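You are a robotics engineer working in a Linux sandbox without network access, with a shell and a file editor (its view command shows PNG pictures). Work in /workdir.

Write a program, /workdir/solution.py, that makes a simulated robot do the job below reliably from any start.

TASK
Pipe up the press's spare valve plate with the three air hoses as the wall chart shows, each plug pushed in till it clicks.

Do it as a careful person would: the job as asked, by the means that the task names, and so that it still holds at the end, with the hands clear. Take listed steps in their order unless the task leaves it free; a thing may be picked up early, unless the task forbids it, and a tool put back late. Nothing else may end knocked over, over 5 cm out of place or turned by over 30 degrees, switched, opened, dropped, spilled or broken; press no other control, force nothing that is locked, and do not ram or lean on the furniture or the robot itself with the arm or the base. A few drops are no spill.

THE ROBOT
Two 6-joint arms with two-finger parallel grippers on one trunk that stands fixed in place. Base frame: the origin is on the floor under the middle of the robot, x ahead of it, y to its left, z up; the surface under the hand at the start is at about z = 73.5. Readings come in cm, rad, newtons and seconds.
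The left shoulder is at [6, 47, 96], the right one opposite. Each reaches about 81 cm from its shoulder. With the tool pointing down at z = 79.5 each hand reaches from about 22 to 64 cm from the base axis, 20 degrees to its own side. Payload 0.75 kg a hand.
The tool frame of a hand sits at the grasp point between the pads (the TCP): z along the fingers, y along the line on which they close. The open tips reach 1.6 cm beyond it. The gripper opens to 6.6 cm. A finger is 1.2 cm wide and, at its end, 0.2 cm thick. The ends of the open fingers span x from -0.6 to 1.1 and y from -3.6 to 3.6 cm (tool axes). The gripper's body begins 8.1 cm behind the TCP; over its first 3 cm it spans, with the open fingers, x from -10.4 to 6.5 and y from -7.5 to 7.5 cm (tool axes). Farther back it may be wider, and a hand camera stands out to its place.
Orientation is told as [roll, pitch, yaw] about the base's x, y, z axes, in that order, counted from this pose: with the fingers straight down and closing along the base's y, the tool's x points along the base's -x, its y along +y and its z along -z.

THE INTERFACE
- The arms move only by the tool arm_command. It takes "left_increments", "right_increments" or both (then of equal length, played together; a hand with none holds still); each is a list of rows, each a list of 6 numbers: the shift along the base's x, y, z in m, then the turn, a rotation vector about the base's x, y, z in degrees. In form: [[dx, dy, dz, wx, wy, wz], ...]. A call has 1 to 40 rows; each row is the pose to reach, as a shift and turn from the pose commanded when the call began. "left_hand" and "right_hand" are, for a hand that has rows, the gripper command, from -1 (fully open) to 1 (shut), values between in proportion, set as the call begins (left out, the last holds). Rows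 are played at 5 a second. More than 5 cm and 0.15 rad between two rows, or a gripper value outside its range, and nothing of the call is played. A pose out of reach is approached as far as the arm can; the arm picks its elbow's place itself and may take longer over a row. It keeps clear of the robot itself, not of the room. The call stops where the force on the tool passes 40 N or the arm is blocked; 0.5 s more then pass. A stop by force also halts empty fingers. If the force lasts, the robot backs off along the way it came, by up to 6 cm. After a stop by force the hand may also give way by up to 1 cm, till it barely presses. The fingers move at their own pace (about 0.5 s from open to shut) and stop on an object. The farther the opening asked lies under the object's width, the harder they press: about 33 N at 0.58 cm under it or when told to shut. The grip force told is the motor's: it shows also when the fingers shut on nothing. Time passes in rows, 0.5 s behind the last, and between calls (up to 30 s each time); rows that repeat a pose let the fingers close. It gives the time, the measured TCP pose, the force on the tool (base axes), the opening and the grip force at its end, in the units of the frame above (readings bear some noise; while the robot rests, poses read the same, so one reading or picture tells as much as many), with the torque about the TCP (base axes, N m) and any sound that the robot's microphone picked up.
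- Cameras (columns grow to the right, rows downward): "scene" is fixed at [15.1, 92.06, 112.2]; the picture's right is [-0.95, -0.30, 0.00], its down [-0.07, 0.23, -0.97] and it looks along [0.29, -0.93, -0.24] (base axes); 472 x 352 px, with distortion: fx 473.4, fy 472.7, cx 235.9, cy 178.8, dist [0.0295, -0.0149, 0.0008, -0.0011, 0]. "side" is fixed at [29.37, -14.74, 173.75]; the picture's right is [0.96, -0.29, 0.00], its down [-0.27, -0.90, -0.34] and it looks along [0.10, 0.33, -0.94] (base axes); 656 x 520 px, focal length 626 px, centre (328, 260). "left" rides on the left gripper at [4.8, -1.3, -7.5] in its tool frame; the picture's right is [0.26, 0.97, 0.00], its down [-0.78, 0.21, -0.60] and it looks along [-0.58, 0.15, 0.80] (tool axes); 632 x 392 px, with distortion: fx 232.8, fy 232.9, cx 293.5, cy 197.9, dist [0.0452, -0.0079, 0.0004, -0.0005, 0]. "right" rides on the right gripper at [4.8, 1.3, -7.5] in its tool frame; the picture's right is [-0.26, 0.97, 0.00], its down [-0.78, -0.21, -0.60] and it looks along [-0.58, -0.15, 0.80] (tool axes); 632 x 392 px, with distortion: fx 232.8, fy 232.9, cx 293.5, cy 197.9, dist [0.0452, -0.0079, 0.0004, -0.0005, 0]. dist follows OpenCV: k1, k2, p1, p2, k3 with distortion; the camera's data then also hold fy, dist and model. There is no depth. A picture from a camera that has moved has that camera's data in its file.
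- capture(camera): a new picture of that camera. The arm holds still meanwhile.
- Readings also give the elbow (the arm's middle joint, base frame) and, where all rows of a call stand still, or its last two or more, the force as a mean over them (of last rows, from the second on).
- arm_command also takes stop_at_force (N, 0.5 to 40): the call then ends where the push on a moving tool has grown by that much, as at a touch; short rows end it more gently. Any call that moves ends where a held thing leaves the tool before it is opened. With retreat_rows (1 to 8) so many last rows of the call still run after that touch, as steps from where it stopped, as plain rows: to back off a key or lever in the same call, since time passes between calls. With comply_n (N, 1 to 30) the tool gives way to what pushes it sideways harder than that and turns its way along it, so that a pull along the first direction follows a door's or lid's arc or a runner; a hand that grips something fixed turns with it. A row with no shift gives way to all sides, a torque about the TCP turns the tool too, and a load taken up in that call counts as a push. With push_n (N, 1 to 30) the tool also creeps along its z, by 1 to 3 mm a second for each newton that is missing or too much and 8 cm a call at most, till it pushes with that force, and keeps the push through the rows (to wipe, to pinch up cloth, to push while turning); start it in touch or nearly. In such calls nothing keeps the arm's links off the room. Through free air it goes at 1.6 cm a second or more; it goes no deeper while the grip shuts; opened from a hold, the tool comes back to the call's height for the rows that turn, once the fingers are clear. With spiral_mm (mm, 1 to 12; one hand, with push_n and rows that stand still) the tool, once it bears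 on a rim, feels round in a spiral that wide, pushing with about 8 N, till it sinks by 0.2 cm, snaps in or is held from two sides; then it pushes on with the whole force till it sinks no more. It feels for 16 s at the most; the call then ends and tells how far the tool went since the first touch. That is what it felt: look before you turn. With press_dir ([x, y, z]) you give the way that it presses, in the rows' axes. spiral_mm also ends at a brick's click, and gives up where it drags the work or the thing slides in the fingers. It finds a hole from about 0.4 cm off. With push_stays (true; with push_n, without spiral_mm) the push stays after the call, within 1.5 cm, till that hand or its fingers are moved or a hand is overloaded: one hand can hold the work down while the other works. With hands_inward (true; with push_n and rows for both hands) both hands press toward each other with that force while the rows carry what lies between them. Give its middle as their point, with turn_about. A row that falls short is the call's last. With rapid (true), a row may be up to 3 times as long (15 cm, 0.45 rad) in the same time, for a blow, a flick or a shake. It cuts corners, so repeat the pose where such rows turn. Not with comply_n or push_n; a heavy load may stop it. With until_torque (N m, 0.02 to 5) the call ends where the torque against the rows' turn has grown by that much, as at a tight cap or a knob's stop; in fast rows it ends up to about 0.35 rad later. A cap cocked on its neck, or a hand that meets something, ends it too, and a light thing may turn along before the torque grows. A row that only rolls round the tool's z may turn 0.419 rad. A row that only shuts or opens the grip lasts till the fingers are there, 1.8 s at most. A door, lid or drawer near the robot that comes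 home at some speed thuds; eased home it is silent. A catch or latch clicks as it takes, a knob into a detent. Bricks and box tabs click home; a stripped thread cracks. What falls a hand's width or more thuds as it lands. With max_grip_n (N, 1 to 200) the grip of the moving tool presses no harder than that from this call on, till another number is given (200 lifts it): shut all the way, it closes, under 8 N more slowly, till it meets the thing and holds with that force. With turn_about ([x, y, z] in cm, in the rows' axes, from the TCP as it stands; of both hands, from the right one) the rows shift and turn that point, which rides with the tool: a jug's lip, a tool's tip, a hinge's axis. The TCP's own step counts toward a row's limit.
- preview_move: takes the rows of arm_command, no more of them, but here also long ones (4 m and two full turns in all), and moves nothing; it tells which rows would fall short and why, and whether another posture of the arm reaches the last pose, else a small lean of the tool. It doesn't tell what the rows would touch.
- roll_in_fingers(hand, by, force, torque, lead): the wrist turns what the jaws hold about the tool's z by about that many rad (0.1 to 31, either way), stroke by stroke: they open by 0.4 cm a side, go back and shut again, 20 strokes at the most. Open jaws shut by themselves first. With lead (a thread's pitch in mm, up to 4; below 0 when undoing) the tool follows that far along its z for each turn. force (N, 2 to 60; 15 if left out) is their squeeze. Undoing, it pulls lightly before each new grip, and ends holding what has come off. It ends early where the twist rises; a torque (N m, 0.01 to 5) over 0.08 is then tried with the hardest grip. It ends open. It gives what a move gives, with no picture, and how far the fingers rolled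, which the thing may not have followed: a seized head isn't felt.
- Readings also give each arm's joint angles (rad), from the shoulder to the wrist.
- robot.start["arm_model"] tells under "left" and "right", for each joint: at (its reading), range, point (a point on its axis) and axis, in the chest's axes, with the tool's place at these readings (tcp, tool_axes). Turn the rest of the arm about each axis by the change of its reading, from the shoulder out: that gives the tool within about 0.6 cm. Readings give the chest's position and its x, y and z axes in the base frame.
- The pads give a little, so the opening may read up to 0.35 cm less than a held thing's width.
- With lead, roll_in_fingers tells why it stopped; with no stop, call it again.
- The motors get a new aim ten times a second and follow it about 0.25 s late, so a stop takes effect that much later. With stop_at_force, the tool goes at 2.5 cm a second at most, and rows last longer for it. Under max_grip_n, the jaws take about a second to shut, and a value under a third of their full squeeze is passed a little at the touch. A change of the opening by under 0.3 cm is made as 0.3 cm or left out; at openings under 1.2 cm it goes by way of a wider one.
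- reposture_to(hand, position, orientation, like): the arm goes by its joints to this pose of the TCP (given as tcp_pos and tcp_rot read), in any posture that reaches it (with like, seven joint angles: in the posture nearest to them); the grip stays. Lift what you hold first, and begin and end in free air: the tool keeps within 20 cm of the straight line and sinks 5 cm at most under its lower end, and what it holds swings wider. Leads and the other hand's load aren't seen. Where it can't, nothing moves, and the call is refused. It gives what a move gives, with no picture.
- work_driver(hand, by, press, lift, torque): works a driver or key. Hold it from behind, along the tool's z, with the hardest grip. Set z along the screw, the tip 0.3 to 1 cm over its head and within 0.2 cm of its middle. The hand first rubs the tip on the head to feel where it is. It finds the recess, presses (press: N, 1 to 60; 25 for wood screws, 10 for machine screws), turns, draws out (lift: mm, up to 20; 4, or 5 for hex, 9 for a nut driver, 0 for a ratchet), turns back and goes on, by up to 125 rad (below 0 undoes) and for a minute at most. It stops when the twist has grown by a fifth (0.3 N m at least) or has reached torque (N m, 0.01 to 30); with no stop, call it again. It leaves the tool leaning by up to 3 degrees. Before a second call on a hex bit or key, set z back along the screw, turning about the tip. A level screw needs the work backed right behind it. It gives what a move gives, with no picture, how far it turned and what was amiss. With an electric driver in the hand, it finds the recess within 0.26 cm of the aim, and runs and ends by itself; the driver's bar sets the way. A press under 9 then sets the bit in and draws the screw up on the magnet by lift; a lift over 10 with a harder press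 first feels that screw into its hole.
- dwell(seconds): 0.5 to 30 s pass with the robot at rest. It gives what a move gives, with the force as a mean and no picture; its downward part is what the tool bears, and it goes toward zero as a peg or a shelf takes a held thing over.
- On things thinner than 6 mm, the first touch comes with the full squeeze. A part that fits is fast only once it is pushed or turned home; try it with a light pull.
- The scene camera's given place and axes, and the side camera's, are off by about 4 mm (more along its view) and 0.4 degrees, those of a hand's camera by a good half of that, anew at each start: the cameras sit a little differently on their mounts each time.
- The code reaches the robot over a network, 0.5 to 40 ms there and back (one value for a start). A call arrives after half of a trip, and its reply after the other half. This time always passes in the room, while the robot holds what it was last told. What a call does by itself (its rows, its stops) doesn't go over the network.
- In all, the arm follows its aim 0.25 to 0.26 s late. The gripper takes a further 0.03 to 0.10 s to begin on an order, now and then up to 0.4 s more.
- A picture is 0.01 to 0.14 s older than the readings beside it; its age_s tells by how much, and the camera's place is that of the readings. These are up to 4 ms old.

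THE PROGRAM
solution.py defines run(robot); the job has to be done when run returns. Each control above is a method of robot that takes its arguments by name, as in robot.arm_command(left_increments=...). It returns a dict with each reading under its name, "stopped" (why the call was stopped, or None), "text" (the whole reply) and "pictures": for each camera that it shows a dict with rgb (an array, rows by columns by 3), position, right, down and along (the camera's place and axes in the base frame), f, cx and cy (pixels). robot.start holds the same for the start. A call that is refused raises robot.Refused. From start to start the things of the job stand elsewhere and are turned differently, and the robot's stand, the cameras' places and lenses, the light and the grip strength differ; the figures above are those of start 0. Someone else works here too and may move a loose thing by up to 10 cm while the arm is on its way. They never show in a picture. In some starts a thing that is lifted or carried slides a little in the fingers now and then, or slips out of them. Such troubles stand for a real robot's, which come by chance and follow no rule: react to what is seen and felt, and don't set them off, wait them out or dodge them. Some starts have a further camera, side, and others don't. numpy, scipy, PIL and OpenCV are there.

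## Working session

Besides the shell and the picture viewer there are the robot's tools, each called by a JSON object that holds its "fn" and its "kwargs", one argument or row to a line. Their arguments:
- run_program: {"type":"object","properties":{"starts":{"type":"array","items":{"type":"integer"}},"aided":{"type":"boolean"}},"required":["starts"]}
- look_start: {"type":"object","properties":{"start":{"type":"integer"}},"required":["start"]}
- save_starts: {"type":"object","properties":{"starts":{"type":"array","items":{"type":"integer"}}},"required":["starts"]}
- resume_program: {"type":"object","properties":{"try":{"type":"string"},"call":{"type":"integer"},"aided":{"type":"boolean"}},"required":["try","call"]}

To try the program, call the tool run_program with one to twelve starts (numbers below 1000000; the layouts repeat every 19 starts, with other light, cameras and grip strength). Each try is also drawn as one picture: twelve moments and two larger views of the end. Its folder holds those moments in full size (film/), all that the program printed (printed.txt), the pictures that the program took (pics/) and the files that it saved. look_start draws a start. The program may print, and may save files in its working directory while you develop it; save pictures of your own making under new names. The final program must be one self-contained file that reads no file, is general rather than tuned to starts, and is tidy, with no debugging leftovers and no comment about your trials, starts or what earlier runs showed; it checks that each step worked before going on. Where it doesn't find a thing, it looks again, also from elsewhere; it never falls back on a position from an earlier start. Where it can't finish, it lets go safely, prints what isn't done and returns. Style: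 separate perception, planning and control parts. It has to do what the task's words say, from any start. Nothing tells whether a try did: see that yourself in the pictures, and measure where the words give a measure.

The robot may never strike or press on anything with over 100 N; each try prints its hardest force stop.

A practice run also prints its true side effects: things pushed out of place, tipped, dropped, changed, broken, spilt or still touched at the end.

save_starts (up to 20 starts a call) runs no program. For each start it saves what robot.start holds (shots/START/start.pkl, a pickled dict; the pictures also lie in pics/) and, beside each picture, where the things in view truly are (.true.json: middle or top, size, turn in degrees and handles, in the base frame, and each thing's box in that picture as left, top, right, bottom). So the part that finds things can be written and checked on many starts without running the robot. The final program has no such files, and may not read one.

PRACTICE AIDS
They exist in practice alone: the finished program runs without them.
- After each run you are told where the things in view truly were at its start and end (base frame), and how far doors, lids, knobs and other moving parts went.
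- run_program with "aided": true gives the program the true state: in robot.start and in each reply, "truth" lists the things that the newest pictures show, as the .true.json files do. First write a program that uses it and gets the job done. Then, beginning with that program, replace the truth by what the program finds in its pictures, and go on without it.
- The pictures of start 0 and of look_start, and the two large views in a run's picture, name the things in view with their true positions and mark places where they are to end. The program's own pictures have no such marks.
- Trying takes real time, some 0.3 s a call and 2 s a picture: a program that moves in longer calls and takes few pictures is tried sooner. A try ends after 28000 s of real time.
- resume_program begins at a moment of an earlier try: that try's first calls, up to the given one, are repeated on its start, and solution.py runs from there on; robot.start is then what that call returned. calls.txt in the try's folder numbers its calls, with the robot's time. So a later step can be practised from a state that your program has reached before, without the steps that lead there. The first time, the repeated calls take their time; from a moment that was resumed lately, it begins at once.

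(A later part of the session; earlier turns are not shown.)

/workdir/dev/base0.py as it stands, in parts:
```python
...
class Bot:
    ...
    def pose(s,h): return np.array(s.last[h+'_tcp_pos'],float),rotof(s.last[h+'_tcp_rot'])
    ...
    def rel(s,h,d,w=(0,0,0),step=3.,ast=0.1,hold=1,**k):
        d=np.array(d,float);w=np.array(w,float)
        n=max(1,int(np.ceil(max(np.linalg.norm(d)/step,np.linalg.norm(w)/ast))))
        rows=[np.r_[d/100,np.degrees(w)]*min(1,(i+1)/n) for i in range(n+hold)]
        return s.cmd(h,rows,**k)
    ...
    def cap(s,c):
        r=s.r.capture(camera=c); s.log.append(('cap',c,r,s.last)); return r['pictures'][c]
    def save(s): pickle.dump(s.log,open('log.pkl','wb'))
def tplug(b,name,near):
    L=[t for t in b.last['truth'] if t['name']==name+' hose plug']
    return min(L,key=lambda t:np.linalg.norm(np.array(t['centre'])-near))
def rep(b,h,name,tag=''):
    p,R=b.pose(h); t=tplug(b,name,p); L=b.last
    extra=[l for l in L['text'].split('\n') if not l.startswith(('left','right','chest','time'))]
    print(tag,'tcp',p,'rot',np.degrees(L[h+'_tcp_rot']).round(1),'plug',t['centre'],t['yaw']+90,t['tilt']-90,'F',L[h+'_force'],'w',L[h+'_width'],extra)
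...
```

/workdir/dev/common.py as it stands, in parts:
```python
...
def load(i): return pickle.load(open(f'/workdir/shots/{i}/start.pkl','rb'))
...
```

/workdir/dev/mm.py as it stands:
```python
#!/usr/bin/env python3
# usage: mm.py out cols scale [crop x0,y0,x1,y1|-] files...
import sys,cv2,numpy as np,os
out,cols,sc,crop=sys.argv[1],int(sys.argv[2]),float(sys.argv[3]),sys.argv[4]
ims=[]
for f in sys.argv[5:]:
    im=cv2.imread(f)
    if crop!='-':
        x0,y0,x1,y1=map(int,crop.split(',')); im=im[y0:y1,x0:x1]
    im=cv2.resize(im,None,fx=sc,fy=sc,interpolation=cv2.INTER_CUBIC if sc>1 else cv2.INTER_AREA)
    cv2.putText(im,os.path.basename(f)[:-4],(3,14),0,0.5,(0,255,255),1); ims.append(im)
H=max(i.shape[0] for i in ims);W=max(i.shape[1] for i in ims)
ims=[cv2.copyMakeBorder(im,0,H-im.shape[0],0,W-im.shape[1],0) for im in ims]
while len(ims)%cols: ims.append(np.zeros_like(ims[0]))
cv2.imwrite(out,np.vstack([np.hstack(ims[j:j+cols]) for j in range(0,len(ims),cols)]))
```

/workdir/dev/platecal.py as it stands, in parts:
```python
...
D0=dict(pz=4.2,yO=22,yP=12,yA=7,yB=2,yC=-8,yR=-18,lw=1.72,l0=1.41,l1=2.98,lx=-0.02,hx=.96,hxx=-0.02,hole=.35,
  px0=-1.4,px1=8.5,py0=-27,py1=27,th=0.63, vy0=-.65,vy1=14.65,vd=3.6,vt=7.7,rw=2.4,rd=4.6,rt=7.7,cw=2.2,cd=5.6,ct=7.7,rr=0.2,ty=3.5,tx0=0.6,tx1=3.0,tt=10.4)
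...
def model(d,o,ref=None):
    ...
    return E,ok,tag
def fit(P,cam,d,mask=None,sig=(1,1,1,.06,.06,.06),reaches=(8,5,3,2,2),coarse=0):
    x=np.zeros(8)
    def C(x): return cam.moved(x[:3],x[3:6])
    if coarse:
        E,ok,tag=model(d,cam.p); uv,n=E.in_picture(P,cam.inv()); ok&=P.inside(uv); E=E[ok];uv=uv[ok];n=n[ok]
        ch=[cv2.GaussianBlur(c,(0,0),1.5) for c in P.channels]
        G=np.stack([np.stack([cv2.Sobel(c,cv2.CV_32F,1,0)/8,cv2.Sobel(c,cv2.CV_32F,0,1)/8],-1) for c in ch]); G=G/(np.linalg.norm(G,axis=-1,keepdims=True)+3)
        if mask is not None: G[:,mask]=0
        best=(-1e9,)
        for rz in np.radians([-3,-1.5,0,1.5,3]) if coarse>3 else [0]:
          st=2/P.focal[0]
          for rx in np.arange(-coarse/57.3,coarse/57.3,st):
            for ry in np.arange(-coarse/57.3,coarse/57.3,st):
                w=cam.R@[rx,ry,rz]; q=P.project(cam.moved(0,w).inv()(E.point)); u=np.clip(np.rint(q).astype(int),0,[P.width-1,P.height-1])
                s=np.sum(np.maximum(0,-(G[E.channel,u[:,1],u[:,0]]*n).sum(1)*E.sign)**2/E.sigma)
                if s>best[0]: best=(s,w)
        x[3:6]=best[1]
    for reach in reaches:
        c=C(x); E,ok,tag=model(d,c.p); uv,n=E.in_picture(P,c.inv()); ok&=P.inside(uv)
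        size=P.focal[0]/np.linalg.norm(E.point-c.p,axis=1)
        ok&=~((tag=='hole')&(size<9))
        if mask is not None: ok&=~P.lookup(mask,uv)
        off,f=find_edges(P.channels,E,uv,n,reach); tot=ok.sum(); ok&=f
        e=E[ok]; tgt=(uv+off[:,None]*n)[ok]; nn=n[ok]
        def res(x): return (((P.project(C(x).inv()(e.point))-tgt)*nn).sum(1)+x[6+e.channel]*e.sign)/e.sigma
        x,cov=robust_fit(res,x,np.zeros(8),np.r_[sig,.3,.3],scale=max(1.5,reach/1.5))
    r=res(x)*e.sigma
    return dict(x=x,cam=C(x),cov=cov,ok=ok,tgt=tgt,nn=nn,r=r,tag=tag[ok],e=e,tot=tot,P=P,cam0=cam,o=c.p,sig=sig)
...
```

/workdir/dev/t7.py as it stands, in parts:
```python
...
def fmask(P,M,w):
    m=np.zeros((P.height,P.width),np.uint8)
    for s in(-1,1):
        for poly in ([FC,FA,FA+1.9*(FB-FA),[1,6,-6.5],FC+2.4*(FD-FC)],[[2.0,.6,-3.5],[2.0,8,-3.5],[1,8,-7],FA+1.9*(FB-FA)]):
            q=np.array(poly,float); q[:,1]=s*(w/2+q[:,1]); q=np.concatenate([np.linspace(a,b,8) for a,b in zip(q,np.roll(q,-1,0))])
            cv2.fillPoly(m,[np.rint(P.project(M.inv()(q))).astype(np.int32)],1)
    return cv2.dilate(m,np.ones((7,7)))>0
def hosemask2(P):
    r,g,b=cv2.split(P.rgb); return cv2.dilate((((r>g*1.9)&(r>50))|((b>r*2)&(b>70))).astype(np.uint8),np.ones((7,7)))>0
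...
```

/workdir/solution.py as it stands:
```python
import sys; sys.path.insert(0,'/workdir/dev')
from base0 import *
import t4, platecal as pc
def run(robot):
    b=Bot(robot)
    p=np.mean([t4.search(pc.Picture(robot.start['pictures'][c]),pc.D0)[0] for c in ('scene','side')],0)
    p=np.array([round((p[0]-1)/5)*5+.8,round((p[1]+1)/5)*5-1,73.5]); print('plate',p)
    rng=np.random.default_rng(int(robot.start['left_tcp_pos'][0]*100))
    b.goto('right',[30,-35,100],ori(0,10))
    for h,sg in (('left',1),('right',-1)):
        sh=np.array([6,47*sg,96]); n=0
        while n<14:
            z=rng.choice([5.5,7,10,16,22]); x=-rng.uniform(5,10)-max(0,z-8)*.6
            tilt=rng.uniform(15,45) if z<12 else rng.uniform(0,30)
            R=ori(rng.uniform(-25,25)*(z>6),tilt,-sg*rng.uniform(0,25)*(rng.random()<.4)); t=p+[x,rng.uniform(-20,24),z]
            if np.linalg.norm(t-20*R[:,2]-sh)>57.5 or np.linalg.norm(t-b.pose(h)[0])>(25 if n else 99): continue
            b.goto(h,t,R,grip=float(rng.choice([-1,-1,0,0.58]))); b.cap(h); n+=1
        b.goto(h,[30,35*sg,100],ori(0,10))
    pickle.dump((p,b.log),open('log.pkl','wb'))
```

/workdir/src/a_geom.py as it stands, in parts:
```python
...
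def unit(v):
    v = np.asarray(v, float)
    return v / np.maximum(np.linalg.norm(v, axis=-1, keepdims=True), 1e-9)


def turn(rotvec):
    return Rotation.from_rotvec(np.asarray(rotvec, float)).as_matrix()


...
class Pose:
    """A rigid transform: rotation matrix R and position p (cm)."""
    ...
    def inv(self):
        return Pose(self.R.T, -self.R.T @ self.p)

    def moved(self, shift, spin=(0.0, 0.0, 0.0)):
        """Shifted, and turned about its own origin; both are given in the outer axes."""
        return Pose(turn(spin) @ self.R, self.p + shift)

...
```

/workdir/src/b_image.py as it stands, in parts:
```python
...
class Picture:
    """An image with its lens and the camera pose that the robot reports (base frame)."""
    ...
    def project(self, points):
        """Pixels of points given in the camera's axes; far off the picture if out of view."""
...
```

View /workdir/v/a.png

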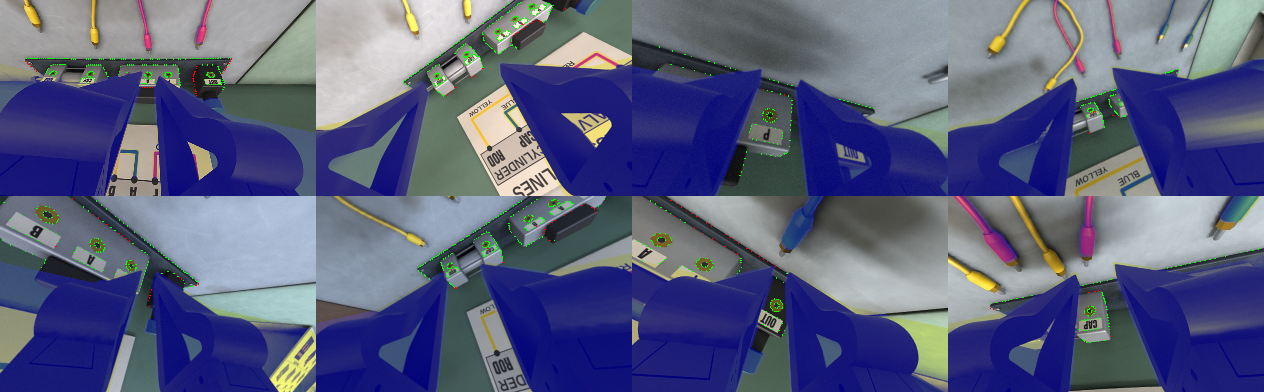

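```bash
cd /workdir/dev; sed -i 's/\[\[2.0,.6,-3.5\],\[2.0,8,-3.5\]/[[1.85,.6,-3.5],[1.85,8,-3.5]/' t7.py; cat > t8.py <<'E'
from t7 import *
FS=pickle.load(open('/tmp/fits.pkl','rb')); FS=[F for F in FS if np.sum(np.abs(F['r'])<.8)/F['tot']>.6]
pl=pickle.load(open('plates.pkl','rb'))
for i in range(19):
    s=load(i); p=(pl[i,'scene']+pl[i,'side'])/2; p=np.array([round((p[0]-1)/5)*5+.8,round((p[1]+1)/5)*5-1,73.5])
    for c in('scene','side'):
        P=Picture(s['pictures'][c]); m=hosemask2(P); F=fit(P,Pose(p=p).inv()@P.pose,D0,m,sig=(.5,.5,.5,.007,.007,.007),reaches=(8,5,3,2,2)); F['mask']=m; F['key']=c; FS.append(F)
names=[k for k in D0 if k not in('yA','yR','rr')]; d=dict(D0); N=len(names)
def resid(F,E,x): return (((F['P'].project(F['cam0'].moved(x[:3],x[3:6]).inv()(E.point[F['ok']]))-F['tgt'])*F['nn']).sum(1)+x[6+F['e'].channel]*F['e'].sign)/F['e'].sigma
for it in range(4):
    H=np.eye(N)/.5**2; g=H@np.array([d[k]-D0[k] for k in names])
    for F in FS:
        E=model(d,F['o'],ref=d); x=F['x']; r=resid(F,E,x)
        Ja=np.stack([(resid(F,model({**d,k:d[k]+1e-3},F['o'],ref=d),x)-r)/1e-3 for k in names],1); Jb=np.stack([(resid(F,E,x+1e-5*e)-r)/1e-5 for e in np.eye(8)],1)
        W=1/(1+(r/(3 if it<2 else 1.5))**2); I=np.diag(1/np.r_[F['sig'],.3,.3]**2)
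        Hb=(Jb.T*W)@Jb+I; Hab=(Ja.T*W)@Jb; gb=(Jb.T*W)@r+I@x; H+=(Ja.T*W)@Ja-Hab@np.linalg.solve(Hb,Hab.T); g+=(Ja.T*W)@r-Hab@np.linalg.solve(Hb,gb)
    dx=-np.linalg.solve(H,g)
    for k,v in zip(names,dx): d[k]+=v
    for F in FS:
        base=F['cam0']; G=fit(F['P'],base,d,F['mask'],sig=F['sig'],reaches=(4,2,2),x0=F['x']); F.update(G)
    print({k:round(float(v),3) for k,v in d.items()},np.mean([np.median(np.abs(F['r'])) for F in FS]),flush=True)
pickle.dump((d,FS),open('/tmp/fits2.pkl','wb'))
for c in('scene','side'): print(c,np.mean([F['x'] for F in FS if F['key']==c],0),np.mean([F['x'][:3]@F['cam'].R for F in FS if F['key']==c],0))
tags=np.concatenate([F['tag'] for F in FS if len(F['key'])==2]); R=np.concatenate([F['r'] for F in FS if len(F['key'])==2])
print([(str(t),int((tags==t).sum()),round(float(np.median(R[tags==t])),2),round(float(np.median(np.abs(R[tags==t]))),2)) for t in np.unique(tags) if (tags==t).sum()>60])
E
sed -i 's/coarse=0):/coarse=0,x0=None):/; s/^    x=np.zeros(8)$/    x=np.zeros(8) if x0 is None else x0.copy()/' platecal.py; time python3 t8.py
```

```text
{'pz': 4.41, 'yO': 21.985, 'yP': 11.997, 'yA': 7.0, 'yB': 2.004, 'yC': -7.993, 'yR': -18.0, 'lw': 1.719, 'l0': 1.376, 'l1': 3.018, 'lx': -0.087, 'hx': 0.921, 'hxx': -0.07, 'hole': 0.304, 'px0': -1.216, 'px1': 8.784, 'py0': -26.901, 'py1': 26.886, 'th': 0.833, 'vy0': -0.677, 'vy1': 14.685, 'vd': 3.485, 'vt': 7.925, 'rw': 2.463, 'rd': 4.741, 'rt': 7.929, 'cw': 2.182, 'cd': 5.166, 'ct': 7.902, 'rr': 0.2, 'ty': 3.449, 'tx0': 0.316, 'tx1': 3.097, 'tt': 10.661} 0.15043997428537834
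{'pz': 4.439, 'yO': 21.981, 'yP': 11.998, 'yA': 7.0, 'yB': 2.001, 'yC': -7.994, 'yR': -18.0, 'lw': 1.72, 'l0': 1.374, 'l1': 3.024, 'lx': -0.09, 'hx': 0.919, 'hxx': -0.075, 'hole': 0.301, 'px0': -1.196, 'px1': 8.999, 'py0': -26.897, 'py1': 26.886, 'th': 0.85, 'vy0': -0.685, 'vy1': 14.693, 'vd': 3.484, 'vt': 7.945, 'rw': 2.471, 'rd': 4.861, 'rt': 7.935, 'cw': 2.181, 'cd': 4.922, 'ct': 7.946, 'rr': 0.2, 'ty': 3.409, 'tx0': 0.27, 'tx1': 3.259, 'tt': 10.781} 0.13809720394682842
{'pz': 4.446, 'yO': 21.981, 'yP': 11.997, 'yA': 7.0, 'yB': 2.0, 'yC': -7.995, 'yR': -18.0, 'lw': 1.72, 'l0': 1.375, 'l1': 3.025, 'lx': -0.088, 'hx': 0.922, 'hxx': -0.076, 'hole': 0.3, 'px0': -1.192, 'px1': 9.115, 'py0': -26.896, 'py1': 26.893, 'th': 0.855, 'vy0': -0.689, 'vy1': 14.696, 'vd': 3.484, 'vt': 7.953, 'rw': 2.473, 'rd': 4.875, 'rt': 7.936, 'cw': 2.183, 'cd': 4.91, 'ct': 7.952, 'rr': 0.2, 'ty': 3.399, 'tx0': 0.266, 'tx1': 3.301, 'tt': 10.879} 0.1375640073332147
{'pz': 4.449, 'yO': 21.982, 'yP': 11.998, 'yA': 7.0, 'yB': 1.999, 'yC': -7.995, 'yR': -18.0, 'lw': 1.72, 'l0': 1.375, 'l1': 3.026, 'lx': -0.087, 'hx': 0.922, 'hxx': -0.077, 'hole': 0.3, 'px0': -1.19, 'px1': 9.194, 'py0': -26.895, 'py1': 26.895, 'th': 0.856, 'vy0': -0.69, 'vy1': 14.696, 'vd': 3.483, 'vt': 7.959, 'rw': 2.474, 'rd': 4.877, 'rt': 7.937, 'cw': 2.184, 'cd': 4.91, 'ct': 7.954, 'rr': 0.2, 'ty': 3.4, 'tx0': 0.268, 'tx1': 3.328, 'tt': 10.925} 0.1371257226370352
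scene [ 0.27  0.01 -0.21 -0.    0.   -0.    0.09  0.44] [-0.08  0.16  0.17]
side [ 0.49  0.05 -0.25 -0.    0.    0.   -0.02  0.42] [ 0.15 -0.15  0.26]
[('box0_0+1+1', 246, 0.39, 0.44), ('box0_0-1+1', 321, 0.25, 0.28), ('box0_1-1-1', 5681, 0.02, 0.07), ('box1_0-1-1', 274, -0.38, 0.41), ('box1_1-1-1', 323, -0.68, 0.68), ('box1_2+1-1', 222, 0.07, 0.12), ('box1_2-1+1', 288, 0.21, 0.23), ('box2_0+1+1', 140, 0.12, 0.14), ('box2_0-1+1', 85, 0.24, 0.24), ('box2_0-1-1', 179, -0.03, 0.21), ('box2_1+1+1', 393, -0.14, 0.17), ('box2_1-1-1', 1693, 0.07, 0.14), ('box2_2+1-1', 185, -0.14, 0.22), ('box2_2-1+1', 412, -0.13, 0.19), ('box2_2-1-1', 253, -0.01, 0.16), ('box3_0+1+1', 221, 0.16, 0.17), ('box3_0+1-1', 216, -0.06, 0.19), ('box3_0-1+1', 146, 0.14, 0.15), ('box3_1+1+1', 297, -0.11, 0.12), ('box3_1-1-1', 466, 0.18, 0.21), ('box3_2+1+1', 230, -0.1, 0.17), ('box3_2-1+1', 344, -0.13, 0.15), ('box4_0-1+1', 190, 0.18, 0.18), ('box4_1+1+1', 243, -0.1, 0.11), ('box4_1-1-1', 328, 0.02, 0.11), ('box4_2-1-1', 178, -0.15, 0.18), ('box5_0+1+1', 75, -0.89, 1.02), ('box5_0-1+1', 69, -0.95, 1.02), ('box5_0-1-1', 117, 0.37, 0.42), ('box5_1+1+1', 221, -0.58, 0.6), ('box5_1-1+1', 81, 0.4, 0.4), ('box5_1-1-1', 397, -0.43, 0.52), ('box5_2+1-1', 87, 0.26, 0.56), ('box5_2-1+1', 110, 0.07, 0.32), ('hex', 4907, -0.0, 0.11), ('hole', 1110, 0.06, 0.14), ('lab', 4823, 0.02, 0.12)]
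real	2m9.886s
user	2m8.020s
sys	0m2.003s
```

```bash
cd /workdir/dev; cat > kin.py <<'E'
from t7 import *
J6=[0,1,3,4,5,6]
class Kin:
    def __init__(s,start,h):
        m=start['arm_model'][h]; c=np.array(start['chest position']); s.at=np.array(m['at'])[J6]; s.pt=np.array(m['point'])[J6]+c; s.ax=unit(np.array(m['axis'])[J6]); u,_,v=np.linalg.svd(np.array(m['tool_axes']).T); s.T=Pose(u@v,m['tcp']+c)
    def fk(s,q):
        T=Pose(); A=[];P=[]
        for a,p,d in zip(s.ax,s.pt,q-s.at):
            A.append(T.R@a);P.append(T(p)); R=turn(a*d); T=T@Pose(R,p-R@p)
        T=T@s.T; A=np.array(A); return T,np.r_[np.cross(A,T.p-np.array(P)).T,A.T],A,np.array(P)
    def ik(s,T,q):
        q=np.array(q,float)
        for i in range(20):
            F,J,_,_=s.fk(q); e=F.to(T); q+=np.clip(np.linalg.solve(J,e),-.3,.3)
            if np.abs(e).max()<1e-5: break
        return q
E
cat > t9.py <<'E'
from kin import *
d,FS=pickle.load(open('/tmp/fits2.pkl','rb'))
for key in sorted(set(F['key'] for F in FS if len(F['key'])==2)):
    i,h=key; K=Kin(load(i),h); p=pickle.load(open(f'/workdir/runs/005_start{i}/log.pkl','rb'))[0]; rows=[]
    for F in FS:
        if F['key']!=key: continue
        true=F['cam']@F['M'].inv(); rd=F['tool']; q=K.ik(Pose(p=p)@rd,np.array(F['L'][h+'_joint angles'])[J6]); qt=K.ik(Pose(p=p-[.3,0,0])@true,q)
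        e=rd.to(true)-[.3,0,0,0,0,0]; rows.append(np.r_[e[:3],np.degrees(e[3:]),np.degrees(qt-q),q])
    rows=np.array(rows); print(key,'mean',rows[:,:12].mean(0),'\n            std ',rows[:,:12].std(0))
    if key in((4,'left'),(14,'right')): print(rows)
E
python3 t9.py
```

```text
(1, 'left') mean [-0.07  0.44 -0.18  1.59  0.47 -2.51 -0.38 -0.14  0.49  0.62  0.2  -3.76] 
            std  [0.11 0.11 0.07 0.56 0.37 0.34 0.08 0.2  0.4  0.62 0.4  0.64]
(1, 'right') mean [-1.08  1.09  0.23 -0.17 -1.77  3.43  1.65 -0.78  1.61 -2.64 -2.    0.42] 
            std  [0.26 0.17 0.09 0.18 0.63 0.43 0.13 0.2  0.49 1.51 0.48 1.44]
(4, 'left') mean [-0.25  0.24 -0.09 -1.84  1.46  1.59 -0.6  -0.73  1.32  2.27 -1.19  0.31] 
            std  [0.22 0.19 0.13 0.3  0.57 0.59 0.09 0.27 0.61 0.77 0.58 0.79]
[[-0.26  0.23 -0.09 -1.85  0.78  2.17 -0.54 -0.51  0.97  1.94 -1.02  0.64  0.7   0.32  2.   -0.42  0.49  0.84]
 [-0.37  0.46 -0.21 -1.64  0.94  2.18 -0.59 -0.49  1.17  1.23 -1.12  1.28  0.78  0.48  2.   -0.85  0.46  1.52]
 [-0.31  0.23 -0.14 -1.95  0.62  2.15 -0.58 -0.56  1.28  1.94 -1.43  0.63  0.68  0.55  1.79 -0.39  0.58  0.97]
 [-0.33  0.39 -0.43 -1.6   1.94  0.72 -0.54 -1.41  2.91  2.01 -2.    0.8   1.11  0.97  0.89 -0.62  1.08  1.62]
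 [ 0.1   0.55 -0.04 -1.24  1.59  2.3  -0.48 -0.47  0.83  0.41 -0.28  2.36  1.01  0.71  1.66 -1.37  0.22  2.1 ]
 [ 0.17  0.45  0.1  -1.9   0.82  1.9  -0.67 -0.59  1.33  2.09 -1.64  0.15  0.86  0.61  1.62 -0.15  0.26  0.77]
 [-0.02  0.28  0.05 -1.8   0.86  2.2  -0.54 -0.52  1.08  1.98 -1.27  0.56  0.82  0.58  1.72 -0.19  0.39  1.02]
 [ 0.04  0.39 -0.05 -2.05  1.54  1.09 -0.75 -0.96  2.13  2.4  -2.22 -0.12  1.02  0.88  1.13 -0.33  0.55  1.15]
 [-0.35  0.16 -0.14 -1.91  1.9   1.62 -0.64 -0.74  1.37  2.83 -1.13 -0.04  0.95  0.88  1.17 -0.34  0.94  1.12]
 [-0.51 -0.09 -0.06 -2.47  1.19  1.13 -0.57 -1.08  1.87  2.74 -1.72 -0.32  0.79  0.47  1.45 -0.06  1.22  1.22]
 [-0.48  0.05 -0.11 -1.76  2.13  0.61 -0.52 -0.9   1.4   2.7  -1.15 -0.06  1.11  0.48  1.24 -0.26  1.21  0.95]
 [-0.32  0.31 -0.17 -1.42  2.39  2.03 -0.66 -0.43  0.37  3.54 -0.02 -0.66  0.98  0.78  1.38 -0.61  0.78  1.35]
 [-0.44  0.02 -0.01 -2.15  2.06  1.   -0.81 -0.79  0.88  3.14 -0.73 -0.65  0.95  0.29  1.59 -0.23  1.12  0.97]
 [-0.41 -0.04  0.05 -2.05  1.72  1.17 -0.56 -0.74  0.94  2.8  -0.9  -0.26  0.96  0.17  1.74 -0.11  0.95  0.67]]
(4, 'right') mean [-0.52 -0.23 -0.11  2.41  1.35 -2.1  -0.22 -1.38  2.47  1.46 -2.01  2.38] 
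            std  [0.07 0.14 0.14 0.23 0.46 0.32 0.06 0.2  0.42 0.42 0.24 0.46]
(7, 'left') mean [-0.28 -0.04 -0.17 -1.36 -0.1   2.68  0.38 -0.04  0.56 -0.37 -0.3   3.88] 
            std  [0.07 0.04 0.05 0.34 0.62 0.2  0.23 0.26 0.43 0.75 0.51 0.92]
(7, 'right') mean [-0.67  0.57  0.14 -0.52 -1.83  2.53  1.3  -0.2   0.56 -2.13 -0.81 -0.17] 
            std  [0.15 0.1  0.11 0.15 0.23 0.21 0.1  0.13 0.32 0.31 0.34 0.3 ]
(14, 'left') mean [ 0.11  0.53 -0.11 -0.39  1.22  1.8  -0.88  0.04 -0.08  1.76  0.74 -0.25] 
            std  [0.29 0.13 0.12 0.27 0.84 0.54 0.19 0.23 0.35 0.68 0.34 0.73]
(14, 'right') mean [ 0.29 -0.09 -0.21 -2.17 -0.52  0.47  0.22  1.19 -1.71 -1.29  2.09 -0.41] 
            std  [0.11 0.17 0.13 0.31 0.29 0.41 0.25 0.41 0.76 0.4  0.7  0.59]
[[ 0.42 -0.08 -0.04 -2.31 -0.53 -0.14  0.1   1.47 -2.64 -0.62  2.98 -1.04  1.05  0.85  1.26 -0.59  0.87  1.4 ]
 [ 0.21 -0.2  -0.4  -2.12 -0.57  0.48  0.26  1.16 -1.24 -1.56  1.6  -0.1   1.01  0.67  1.21 -0.21  1.1   0.81]
 [ 0.29 -0.2  -0.19 -2.25 -0.5   0.43  0.17  1.3  -2.04 -1.36  2.36 -0.48  1.01  0.85  1.11 -0.31  1.02  1.15]
 [ 0.52 -0.01 -0.04 -1.84 -1.24  0.19  0.06  1.01 -1.49 -0.98  1.8  -0.83  1.09  0.68  1.54 -0.88  0.65  1.47]
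 [ 0.42 -0.23 -0.04 -1.89 -0.88  0.38 -0.03  0.84 -1.27 -1.15  1.59 -0.89  1.11  0.89  1.12 -0.59  0.95  1.41]
 [ 0.28 -0.2  -0.34 -2.05 -0.65  0.01  0.14  1.48 -2.02 -1.35  2.09 -0.44  1.13  0.77  0.85 -0.28  1.3   0.84]
 [ 0.3  -0.16 -0.13 -2.14 -0.29  0.72  0.2   0.95 -1.32 -1.46  1.79 -0.31  0.82  0.6   1.57 -0.39  0.8   1.2 ]
 [ 0.32 -0.15 -0.21 -2.07 -0.2   0.94  0.09  0.94 -1.27 -1.13  1.73 -0.7   0.84  0.55  1.75 -0.43  0.61  1.04]
 [ 0.11  0.04 -0.45 -1.96 -0.05  1.25  0.14  0.91 -1.25 -0.55  1.75 -1.22  0.82  0.55  1.84 -0.24  0.16  1.13]
 [ 0.31 -0.19 -0.15 -2.08 -0.51  0.66  0.2   0.97 -1.09 -1.55  1.53 -0.23  0.95  0.47  1.54 -0.3   1.08  1.33]
 [ 0.19 -0.13 -0.31 -2.24 -0.28  0.82  0.25  1.04 -1.47 -1.53  2.06 -0.17  0.91  0.62  1.52 -0.22  0.69  0.65]
 [ 0.18  0.44 -0.25 -3.12 -0.6  -0.18  1.03  2.44 -3.87 -2.11  4.13  1.27  0.96  0.64  1.47 -0.28  0.9   0.98]
 [ 0.23 -0.16 -0.19 -2.12 -0.5   0.56  0.24  0.94 -1.21 -1.46  1.73 -0.25  0.93  0.64  1.41 -0.38  0.87  1.08]]
```

```bash
cd /workdir/dev; cat > t10.py <<'E'
from kin import *
import sys
allr=[]
for i in (1,4,7,14):
  s=load(i); p,log=pickle.load(open(f'/workdir/runs/005_start{i}/log.pkl','rb'))
  for h in('left','right'):
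    K=Kin(s,h); C=tcp(s,h); rows=[]; qp=np.array(s[h+'_joint angles'])[J6]; fe=[]
    for e in log:
        if e[0]!='cmd' or e[1]!=h: continue
        r=e[2][-1]; C=C.moved(r[:3]*100,np.radians(r[3:])); L=e[4]; q=np.array(L[h+'_joint angles'])[J6]
        T,J,_,_=K.fk(q); fe.append(T.to(tcp(L,h))); qc=K.ik(C,q); Jm=J.copy(); Jm[:3]/=100
        tau=-Jm.T@np.r_[L[h+'_force'],L[h+'_ft_torque']]; rows.append(np.r_[np.degrees(qc-q),tau,np.degrees(q-qp),q]); qp=q
    rows=np.array(rows); allr.append(rows)
    fits=[np.polyfit(rows[:,6+j],rows[:,j],1) for j in range(6)]
    print(i,h,'deg/Nm',np.array(fits)[:,0],'off',np.array(fits)[:,1],'res',np.array([np.std(rows[:,j]-np.polyval(fits[j],rows[:,6+j])) for j in range(6)]),'fkerr',np.abs(fe).max(0)[:3])
    print('    half band',np.array([(np.median(rows[rows[:,12+j]>2,j])-np.median(rows[rows[:,12+j]<-2,j]))/2 for j in range(6)]),'mid',np.array([(np.median(rows[rows[:,12+j]>2,j])+np.median(rows[rows[:,12+j]<-2,j]))/2 for j in range(6)]))
print(allr[2][:,:18])
E
python3 t10.py
```

```text
1 left deg/Nm [-0.01  0.63  0.26 -0.12 -0.   -3.08] off [-0.1   0.36 -0.82  0.71  0.24 -0.63] res [0.23 0.69 0.41 0.73 0.35 0.76] fkerr [0.05 0.06 0.07]
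    half band [ 0.19  1.04  0.6  -0.29  0.3  -0.3 ] mid [-0.22 -0.06 -1.09  0.74  0.26 -0.5 ]
1 right deg/Nm [ 0.06  0.61  0.45 -0.18 -0.34  6.85] off [-0.03  0.5  -1.28  0.49  0.61 -0.34] res [0.16 1.2  0.92 0.87 0.67 0.83] fkerr [0.04 0.06 0.05]
    half band [ 0.09  1.43  1.17  0.02  0.67 -0.05] mid [ 0.03  0.21 -1.82  0.38  1.06 -0.3 ]
4 left deg/Nm [ 0.09  0.37  0.24  0.32 -0.12  8.49] off [ 0.02 -0.03 -1.35  0.41  0.84 -0.23] res [0.2  1.   0.58 1.08 0.46 1.03] fkerr [0.05 0.07 0.09]
    half band [ 0.14  1.09  0.4  -0.19  0.18 -0.45] mid [ 0.02 -0.1  -1.22  0.25  0.66 -0.21]
4 right deg/Nm [ 0.02 -0.14  0.33  0.17 -0.24 -1.71] off [-0.01 -0.33 -1.4   0.5   0.61 -0.45] res [0.18 1.07 0.82 0.68 0.6  0.6 ] fkerr [0.06 0.11 0.09]
    half band [ 0.04  1.29  0.88 -0.09  0.41 -0.15] mid [-0.03  0.32 -1.53  0.49  0.68 -0.37]
7 left deg/Nm [ 0.08  0.15  0.26  0.06 -0.22 -4.78] off [-0.03  0.4  -1.18  0.66  0.35 -0.6 ] res [0.22 0.89 0.42 0.73 0.36 0.74] fkerr [0.06 0.05 0.07]
    half band [ 0.1   0.8   0.6  -0.24 -0.01 -0.2 ] mid [-0.11  0.36 -1.43  0.36  0.38 -0.37]
7 right deg/Nm [ 0.09  0.02  0.4  -0.19 -0.11  4.87] off [-0.1  -0.03 -1.31  0.53  0.43 -0.41] res [0.22 1.21 0.71 0.67 0.64 0.63] fkerr [0.06 0.06 0.09]
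    half band [ 0.05  1.25  1.35 -0.07 -0.05  0.01] mid [-0.05 -0.04 -1.47  0.61  0.43 -0.48]
14 left deg/Nm [   0.55    0.36    0.16   -9.97   -0.02 -100.37] off [-1.49 -0.39  1.66 -1.98 -2.02  0.06] res [0.73 1.12 1.3  5.41 1.66 4.01] fkerr [0.06 0.07 0.07]
    half band [0.36 0.61 0.09 1.38 0.25 1.68] mid [-1.43 -0.94  2.22 -0.05 -2.66 -0.74]
14 right deg/Nm [  0.05   0.45   0.33   0.36  -0.21 -12.3 ] off [-0.01  0.1  -1.02  0.44  0.44 -0.5 ] res [0.2  0.93 0.56 1.05 0.36 0.83] fkerr [0.08 0.08 0.08]
    half band [ 0.09  1.05  0.5  -0.07  0.12 -0.11] mid [ 0.04 -0.12 -1.2   0.07  0.53 -0.14]
[[  0.07   1.08  -0.96  -0.57   0.62   0.88  -0.48   1.94   1.73   0.01   0.4   -0.04  -8.88  19.02  37.53 -23.84 -76.6   -0.97]
 [  0.34   1.16  -1.82   0.97   1.04  -0.66   0.66   0.84  -1.57  -0.2   -0.83  -0.05   4.87   8.77  -0.11 -24.75  -1.38  38.96]
 [  0.06   0.89  -1.62  -0.1    1.     0.44  -0.09  -0.21  -2.71  -0.23  -1.3    0.01  -6.07   4.13 -11.92  26.36   6.88 -31.17]
 [  0.01   0.98  -2.85   0.55   1.39  -0.7    1.89  -0.84  -3.11  -0.26  -2.7   -0.02  24.52  24.41 -51.68 -13.29  28.71  37.07]
 [ -0.15  -1.65  -0.86   4.06   0.34  -3.92  -0.1   -2.07   1.18   0.06   0.28  -0.04  -5.61 -15.13  44.12 -43.32 -49.39  27.73]
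 [ -0.13  -1.6   -1.44  -0.77   0.84   0.63   0.07  -3.38  -2.74  -0.03  -0.88   0.01  -8.31  -5.67  -2.35  70.65   2.41 -76.32]
 [ -0.13  -1.33  -0.82   0.41   0.71   0.05  -0.43  -0.65   2.39   0.12   1.51   0.1   -2.52  -1.49   5.84  -2.69   7.22  14.44]
 [  0.13   0.98  -2.78   0.47   1.7   -0.72   1.35  -0.69  -2.93  -0.08  -1.77  -0.08  11.52  16.96 -33.63  -8.14   9.28   7.05]
 [ -0.11  -0.91  -1.94   0.1    1.66  -0.42  -0.86   0.57   2.95   0.1    2.29   0.    -4.01   0.11   2.29  -0.4   22.12  -1.55]
 [ -0.36  -1.23  -0.72   0.69   0.77   0.02  -0.85   0.32   3.15  -0.17   2.4    0.05  -9.   -23.78  16.04  15.7   16.1    5.79]
 [  0.19   0.71  -1.46  -0.15   0.66  -0.28   1.1   -0.98  -3.3   -0.05  -2.19  -0.04  17.93   0.57 -12.03 -11.    -0.69 -15.24]
 [ -0.07   0.92  -2.21   0.43   1.05  -0.16   0.62  -0.22  -2.54  -0.35  -1.76  -0.03  -7.22  17.19   8.19 -20.   -24.24  22.75]
 [ -0.12  -1.15  -0.54   0.2    0.77   0.03  -0.49   0.37   3.1    0.16   2.24  -0.01  -2.01 -27.79  11.92  21.43  19.14 -21.94]
 [  0.3   -1.01  -0.38   0.06   0.01  -0.04  -0.05  -0.02   2.77   0.15   1.68   0.02   0.69  -7.1    8.42   7.16  -9.63 -16.9 ]
 [  0.43  -0.11   0.3   -0.46  -0.13   0.57  -0.36   0.29   2.55  -0.07   1.71   0.   -24.58 -32.37  23.26   1.32  15.7   -7.45]]
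```

```bash
cd /workdir; cat >> dev/base0.py <<'E'
def advance(b,h,name,y,z,xs):
    for x in xs:
        t=tplug(b,name,b.pose(h)[0]); c=np.array(t['centre']); c[2]=(c[2]+np.mean(t['foot_top_z']))/2; tip=c+2.5*np.array([0,np.radians(t['yaw']+90),np.radians(t['tilt']-90)])
        b.rel(h,[x-c[0],y-tip[1],z-tip[2]],hold=2); rep(b,h,name,'adv')
E
cat dev/base0.py > solution.py; cat >> solution.py <<'E'
def run(robot):
    b=Bot(robot); h='left'
    b.rel(h,[0,0,0]); b.cap('left')
    advance(b,h,'red',26.0,77.95,[50.5,51.2,51.8,52.3,52.7,53.0]); b.cap('left')
    advance(b,h,'red',26.0,77.95,[53.3,53.6]); b.cap('left')
    for i in range(9):
        b.rel(h,[0.3,0.05,0.05]); rep(b,h,'red','push')
        if i in (3,7): b.cap('left')
        if b.last['stopped']: break
    b.cap('left'); b.cap('side')
    for i in range(10):
        b.rel(h,[-0.5,0,-.05]); rep(b,h,'red','pull')
    b.cap('left')
    b.save()
E
```

```text
(no output)
```

{"fn": "resume_program", "kwargs": {
  "try": "003_start0",
  "call": 40,
  "aided": true
}}

```text
start 0: the program ran to its end; ended at 56 s after 31 calls; force stops 1, the hardest at 40 N; side effects: wa red hose a is still touched; picture: runs/006_start0/film.png
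truly, at the start (base frame, cm): red air hose middle [38.1, 19.1, 73.9]; red hose plug middle [49.3, 20.6, 74.2], turned -112.0 degrees; red hose plug middle [45.2, 10.4, 74.2], turned -112.0 degrees; blue air hose middle [25.7, 17.4, 73.8]; blue hose plug middle [32.0, 26.7, 74.2], turned -64.0 degrees; blue hose plug middle [37.1, 17.0, 74.3], turned -62.0 degrees; yellow air hose middle [38.1, -13.6, 73.9]; yellow hose plug middle [44.8, -4.5, 74.2], turned -65.0 degrees; yellow hose plug middle [49.4, -14.5, 74.2], turned -65.0 degrees
truly, at the end (base frame, cm): red air hose middle [38.2, 21.4, 74.4]; red hose plug middle [49.0, 26.1, 76.5], turned -88.0 degrees; red hose plug middle [45.4, 10.2, 74.2], turned -128.0 degrees; blue air hose middle [26.7, 17.8, 73.9]; blue hose plug middle [32.0, 26.7, 74.2], turned -64.0 degrees; blue hose plug middle [38.0, 19.4, 74.3], turned -54.0 degrees; yellow air hose middle [38.1, -13.6, 73.9]; yellow hose plug middle [44.8, -4.5, 74.2], turned -65.0 degrees; yellow hose plug middle [49.4, -14.5, 74.2], turned -65.0 degrees; white flannel cloth middle [40.6, -50.0, 75.7], its own corners [[40.2, -50.7, 73.6], [48.8, -59.7, 73.6], [40.6, -56.0, 79.6], [38.1, -36.5, 73.6]], 30% lying open; cork filler middle [23.5, 54.8, 75.1], turned 0.0 degrees; chestnut lift middle [30.1, 63.5, 75.2], turned 0.0 degrees
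v tcp [52.47 25.97 78.99] rot [ -1.2 -36.3   1.1] plug [53.2, 26.0, 77.9] 1.0 2 F [-6.7, 2.9, 3.3] w 1.34 []
adv tcp [52.69 25.93 79.  ] rot [ -1.6 -36.1   1.5] plug [53.4, 26.0, 77.9] 1.0 1 F [-14.5, 6.1, 7.0] w 1.34 []
push tcp [52.77 25.9  78.88] rot [ -1.5 -35.9   1.5] plug [53.5, 25.9, 77.9] 2.0 3 F [-13.9, 6.0, 8.3] w 1.34 []
push tcp [53.19 25.94 78.91] rot [ -1.3 -36.    1.1] plug [53.9, 26.0, 77.9] 2.0 3 F [-11.5, 4.4, 5.2] w 1.34 []
push tcp [53.28 25.9  78.92] rot [ -1.5 -35.7   1.4] plug [54.0, 26.0, 77.9] 2.0 3 F [-22.2, 8.4, 10.1] w 1.34 []
push tcp [53.33 25.91 78.85] rot [ -1.4 -35.4   1.4] plug [54.0, 25.9, 77.9] 2.0 4 F [-29.5, 10.2, 13.5] w 1.34 []
push tcp [53.36 25.9  78.81] rot [ -1.2 -35.2   1.6] plug [54.0, 25.9, 77.8] 2.0 5 F [-5.8, 2.4, 6.5] w 1.34 ['stops so far: 1, the hardest at 40 N', 'stopped in row 2 (left hand): the force on the tool passed its limit at 40 N (the readings are from after the stop); the commanded pose is now the measured one']
pull tcp [53.32 25.92 78.81] rot [ -1.2 -35.6   1.4] plug [54.0, 26.0, 77.8] 2.0 5 F [11.0, -4.9, -0.4] w 1.34 ['stops so far: 1, the hardest at 40 N']
pull tcp [52.88 25.96 78.75] rot [ -1.1 -35.6   1. ] plug [53.6, 26.0, 77.8] 1.0 5 F [6.9, -2.6, -0.2] w 1.34 ['stops so far: 1, the hardest at 40 N']
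pull tcp [51.97 25.85 78.24] rot [ -1.  -34.8   1.3] plug [52.6, 25.9, 77.2] 2.0 5 F [6.6, -1.3, -4.3] w 1.34 ['stops so far: 1, the hardest at 40 N']
pull tcp [51.29 26.02 77.78] rot [ -0.6 -34.5   1.1] plug [52.0, 26.1, 76.8] 2.0 5 F [7.0, -2.9, -5.8] w 1.34 ['stops so far: 1, the hardest at 40 N']
pull tcp [50.86 25.98 77.59] rot [ -0.5 -34.3   1. ] plug [51.5, 26.0, 76.6] 2.0 5 F [6.8, -3.3, -5.7] w 1.34 ['stops so far: 1, the hardest at 40 N']
pull tcp [50.37 26.05 77.54] rot [ -0.5 -34.3   1. ] plug [51.0, 26.1, 76.5] 2.0 5 F [8.1, -3.9, -5.6] w 1.34 ['stops so far: 1, the hardest at 40 N']
pull tcp [49.86 26.15 77.59] rot [ -0.4 -34.4   1.1] plug [50.5, 26.2, 76.6] 2.0 5 F [7.7, -4.2, -5.8] w 1.34 ['stops so far: 1, the hardest at 40 N']
pull tcp [49.38 26.03 77.58] rot [ -0.5 -34.4   1. ] plug [50.0, 26.1, 76.6] 2.0 5 F [6.9, -2.8, -5.0] w 1.34 ['stops so far: 1, the hardest at 40 N']
pull tcp [48.8  26.05 77.58] rot [ -0.6 -34.4   1. ] plug [49.5, 26.1, 76.6] 2.0 5 F [6.7, -3.7, -6.4] w 1.34 ['stops so far: 1, the hardest at 40 N']
pull tcp [48.28 26.05 77.5 ] rot [ -0.5 -34.4   1. ] plug [49.0, 26.1, 76.5] 2.0 5 F [6.2, -3.5, -5.9] w 1.34 ['stops so far: 1, the hardest at 40 N']
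```

```bash
cd /workdir; head -12 runs/006_start0/printed.txt
```

```text
adv tcp [49.62 26.01 79.15] rot [ -0.1 -35.    0.2] plug [50.3, 26.1, 78.1] 1.0 0 F [-1.7, -0.1, -3.1] w 1.34 []
adv tcp [50.71 25.68 79.96] rot [ -1.  -36.    0.9] plug [51.5, 25.7, 78.9] 1.0 1 F [-4.8, 2.6, 1.2] w 1.34 []
adv tcp [51.24 26.   79.34] rot [ -1.1 -36.3   0.9] plug [52.0, 26.0, 78.3] 1.0 2 F [-6.1, 2.9, 3.5] w 1.34 []
adv tcp [51.57 25.91 78.95] rot [ -1.1 -36.3   0.9] plug [52.3, 26.0, 77.9] 1.0 2 F [-5.0, 3.7, 3.4] w 1.34 []
adv tcp [51.97 25.86 78.87] rot [ -1.3 -36.3   1.2] plug [52.7, 25.9, 77.8] 1.0 2 F [-7.0, 2.6, 2.8] w 1.34 []
adv tcp [52.27 25.86 78.89] rot [ -1.3 -36.3   1.1] plug [53.0, 25.9, 77.8] 1.0 2 F [-6.3, 3.2, 3.2] w 1.34 []
adv tcp [52.47 25.97 78.99] rot [ -1.2 -36.3   1.1] plug [53.2, 26.0, 77.9] 1.0 2 F [-6.7, 2.9, 3.3] w 1.34 []
adv tcp [52.69 25.93 79.  ] rot [ -1.6 -36.1   1.5] plug [53.4, 26.0, 77.9] 1.0 1 F [-14.5, 6.1, 7.0] w 1.34 []
push tcp [52.77 25.9  78.88] rot [ -1.5 -35.9   1.5] plug [53.5, 25.9, 77.9] 2.0 3 F [-13.9, 6.0, 8.3] w 1.34 []
push tcp [53.19 25.94 78.91] rot [ -1.3 -36.    1.1] plug [53.9, 26.0, 77.9] 2.0 3 F [-11.5, 4.4, 5.2] w 1.34 []
push tcp [53.28 25.9  78.92] rot [ -1.5 -35.7   1.4] plug [54.0, 26.0, 77.9] 2.0 3 F [-22.2, 8.4, 10.1] w 1.34 []
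push tcp [53.33 25.91 78.85] rot [ -1.4 -35.4   1.4] plug [54.0, 25.9, 77.9] 2.0 4 F [-29.5, 10.2, 13.5] w 1.34 []
```

```bash
cd /workdir; ls runs/006_start0/pics | tail -16 | grep png | tr '\n' ' '; dev/mm.py v/a1.png 4 3 230,110,360,240 $(ls runs/006_start0/pics/*_left.png | tail -5 | head -4); dev/mm.py v/a2.png 1 8 380,180,460,245 $(ls runs/006_start0/pics/*_side.png | tail -1); dev/mm.py v/a.png 1 1 - v/a1.png v/a2.png
```

```text
049_left.png 057_left.png 061_left.png 066_left.png 068_left.png 069_side.png 082_left.png 
```

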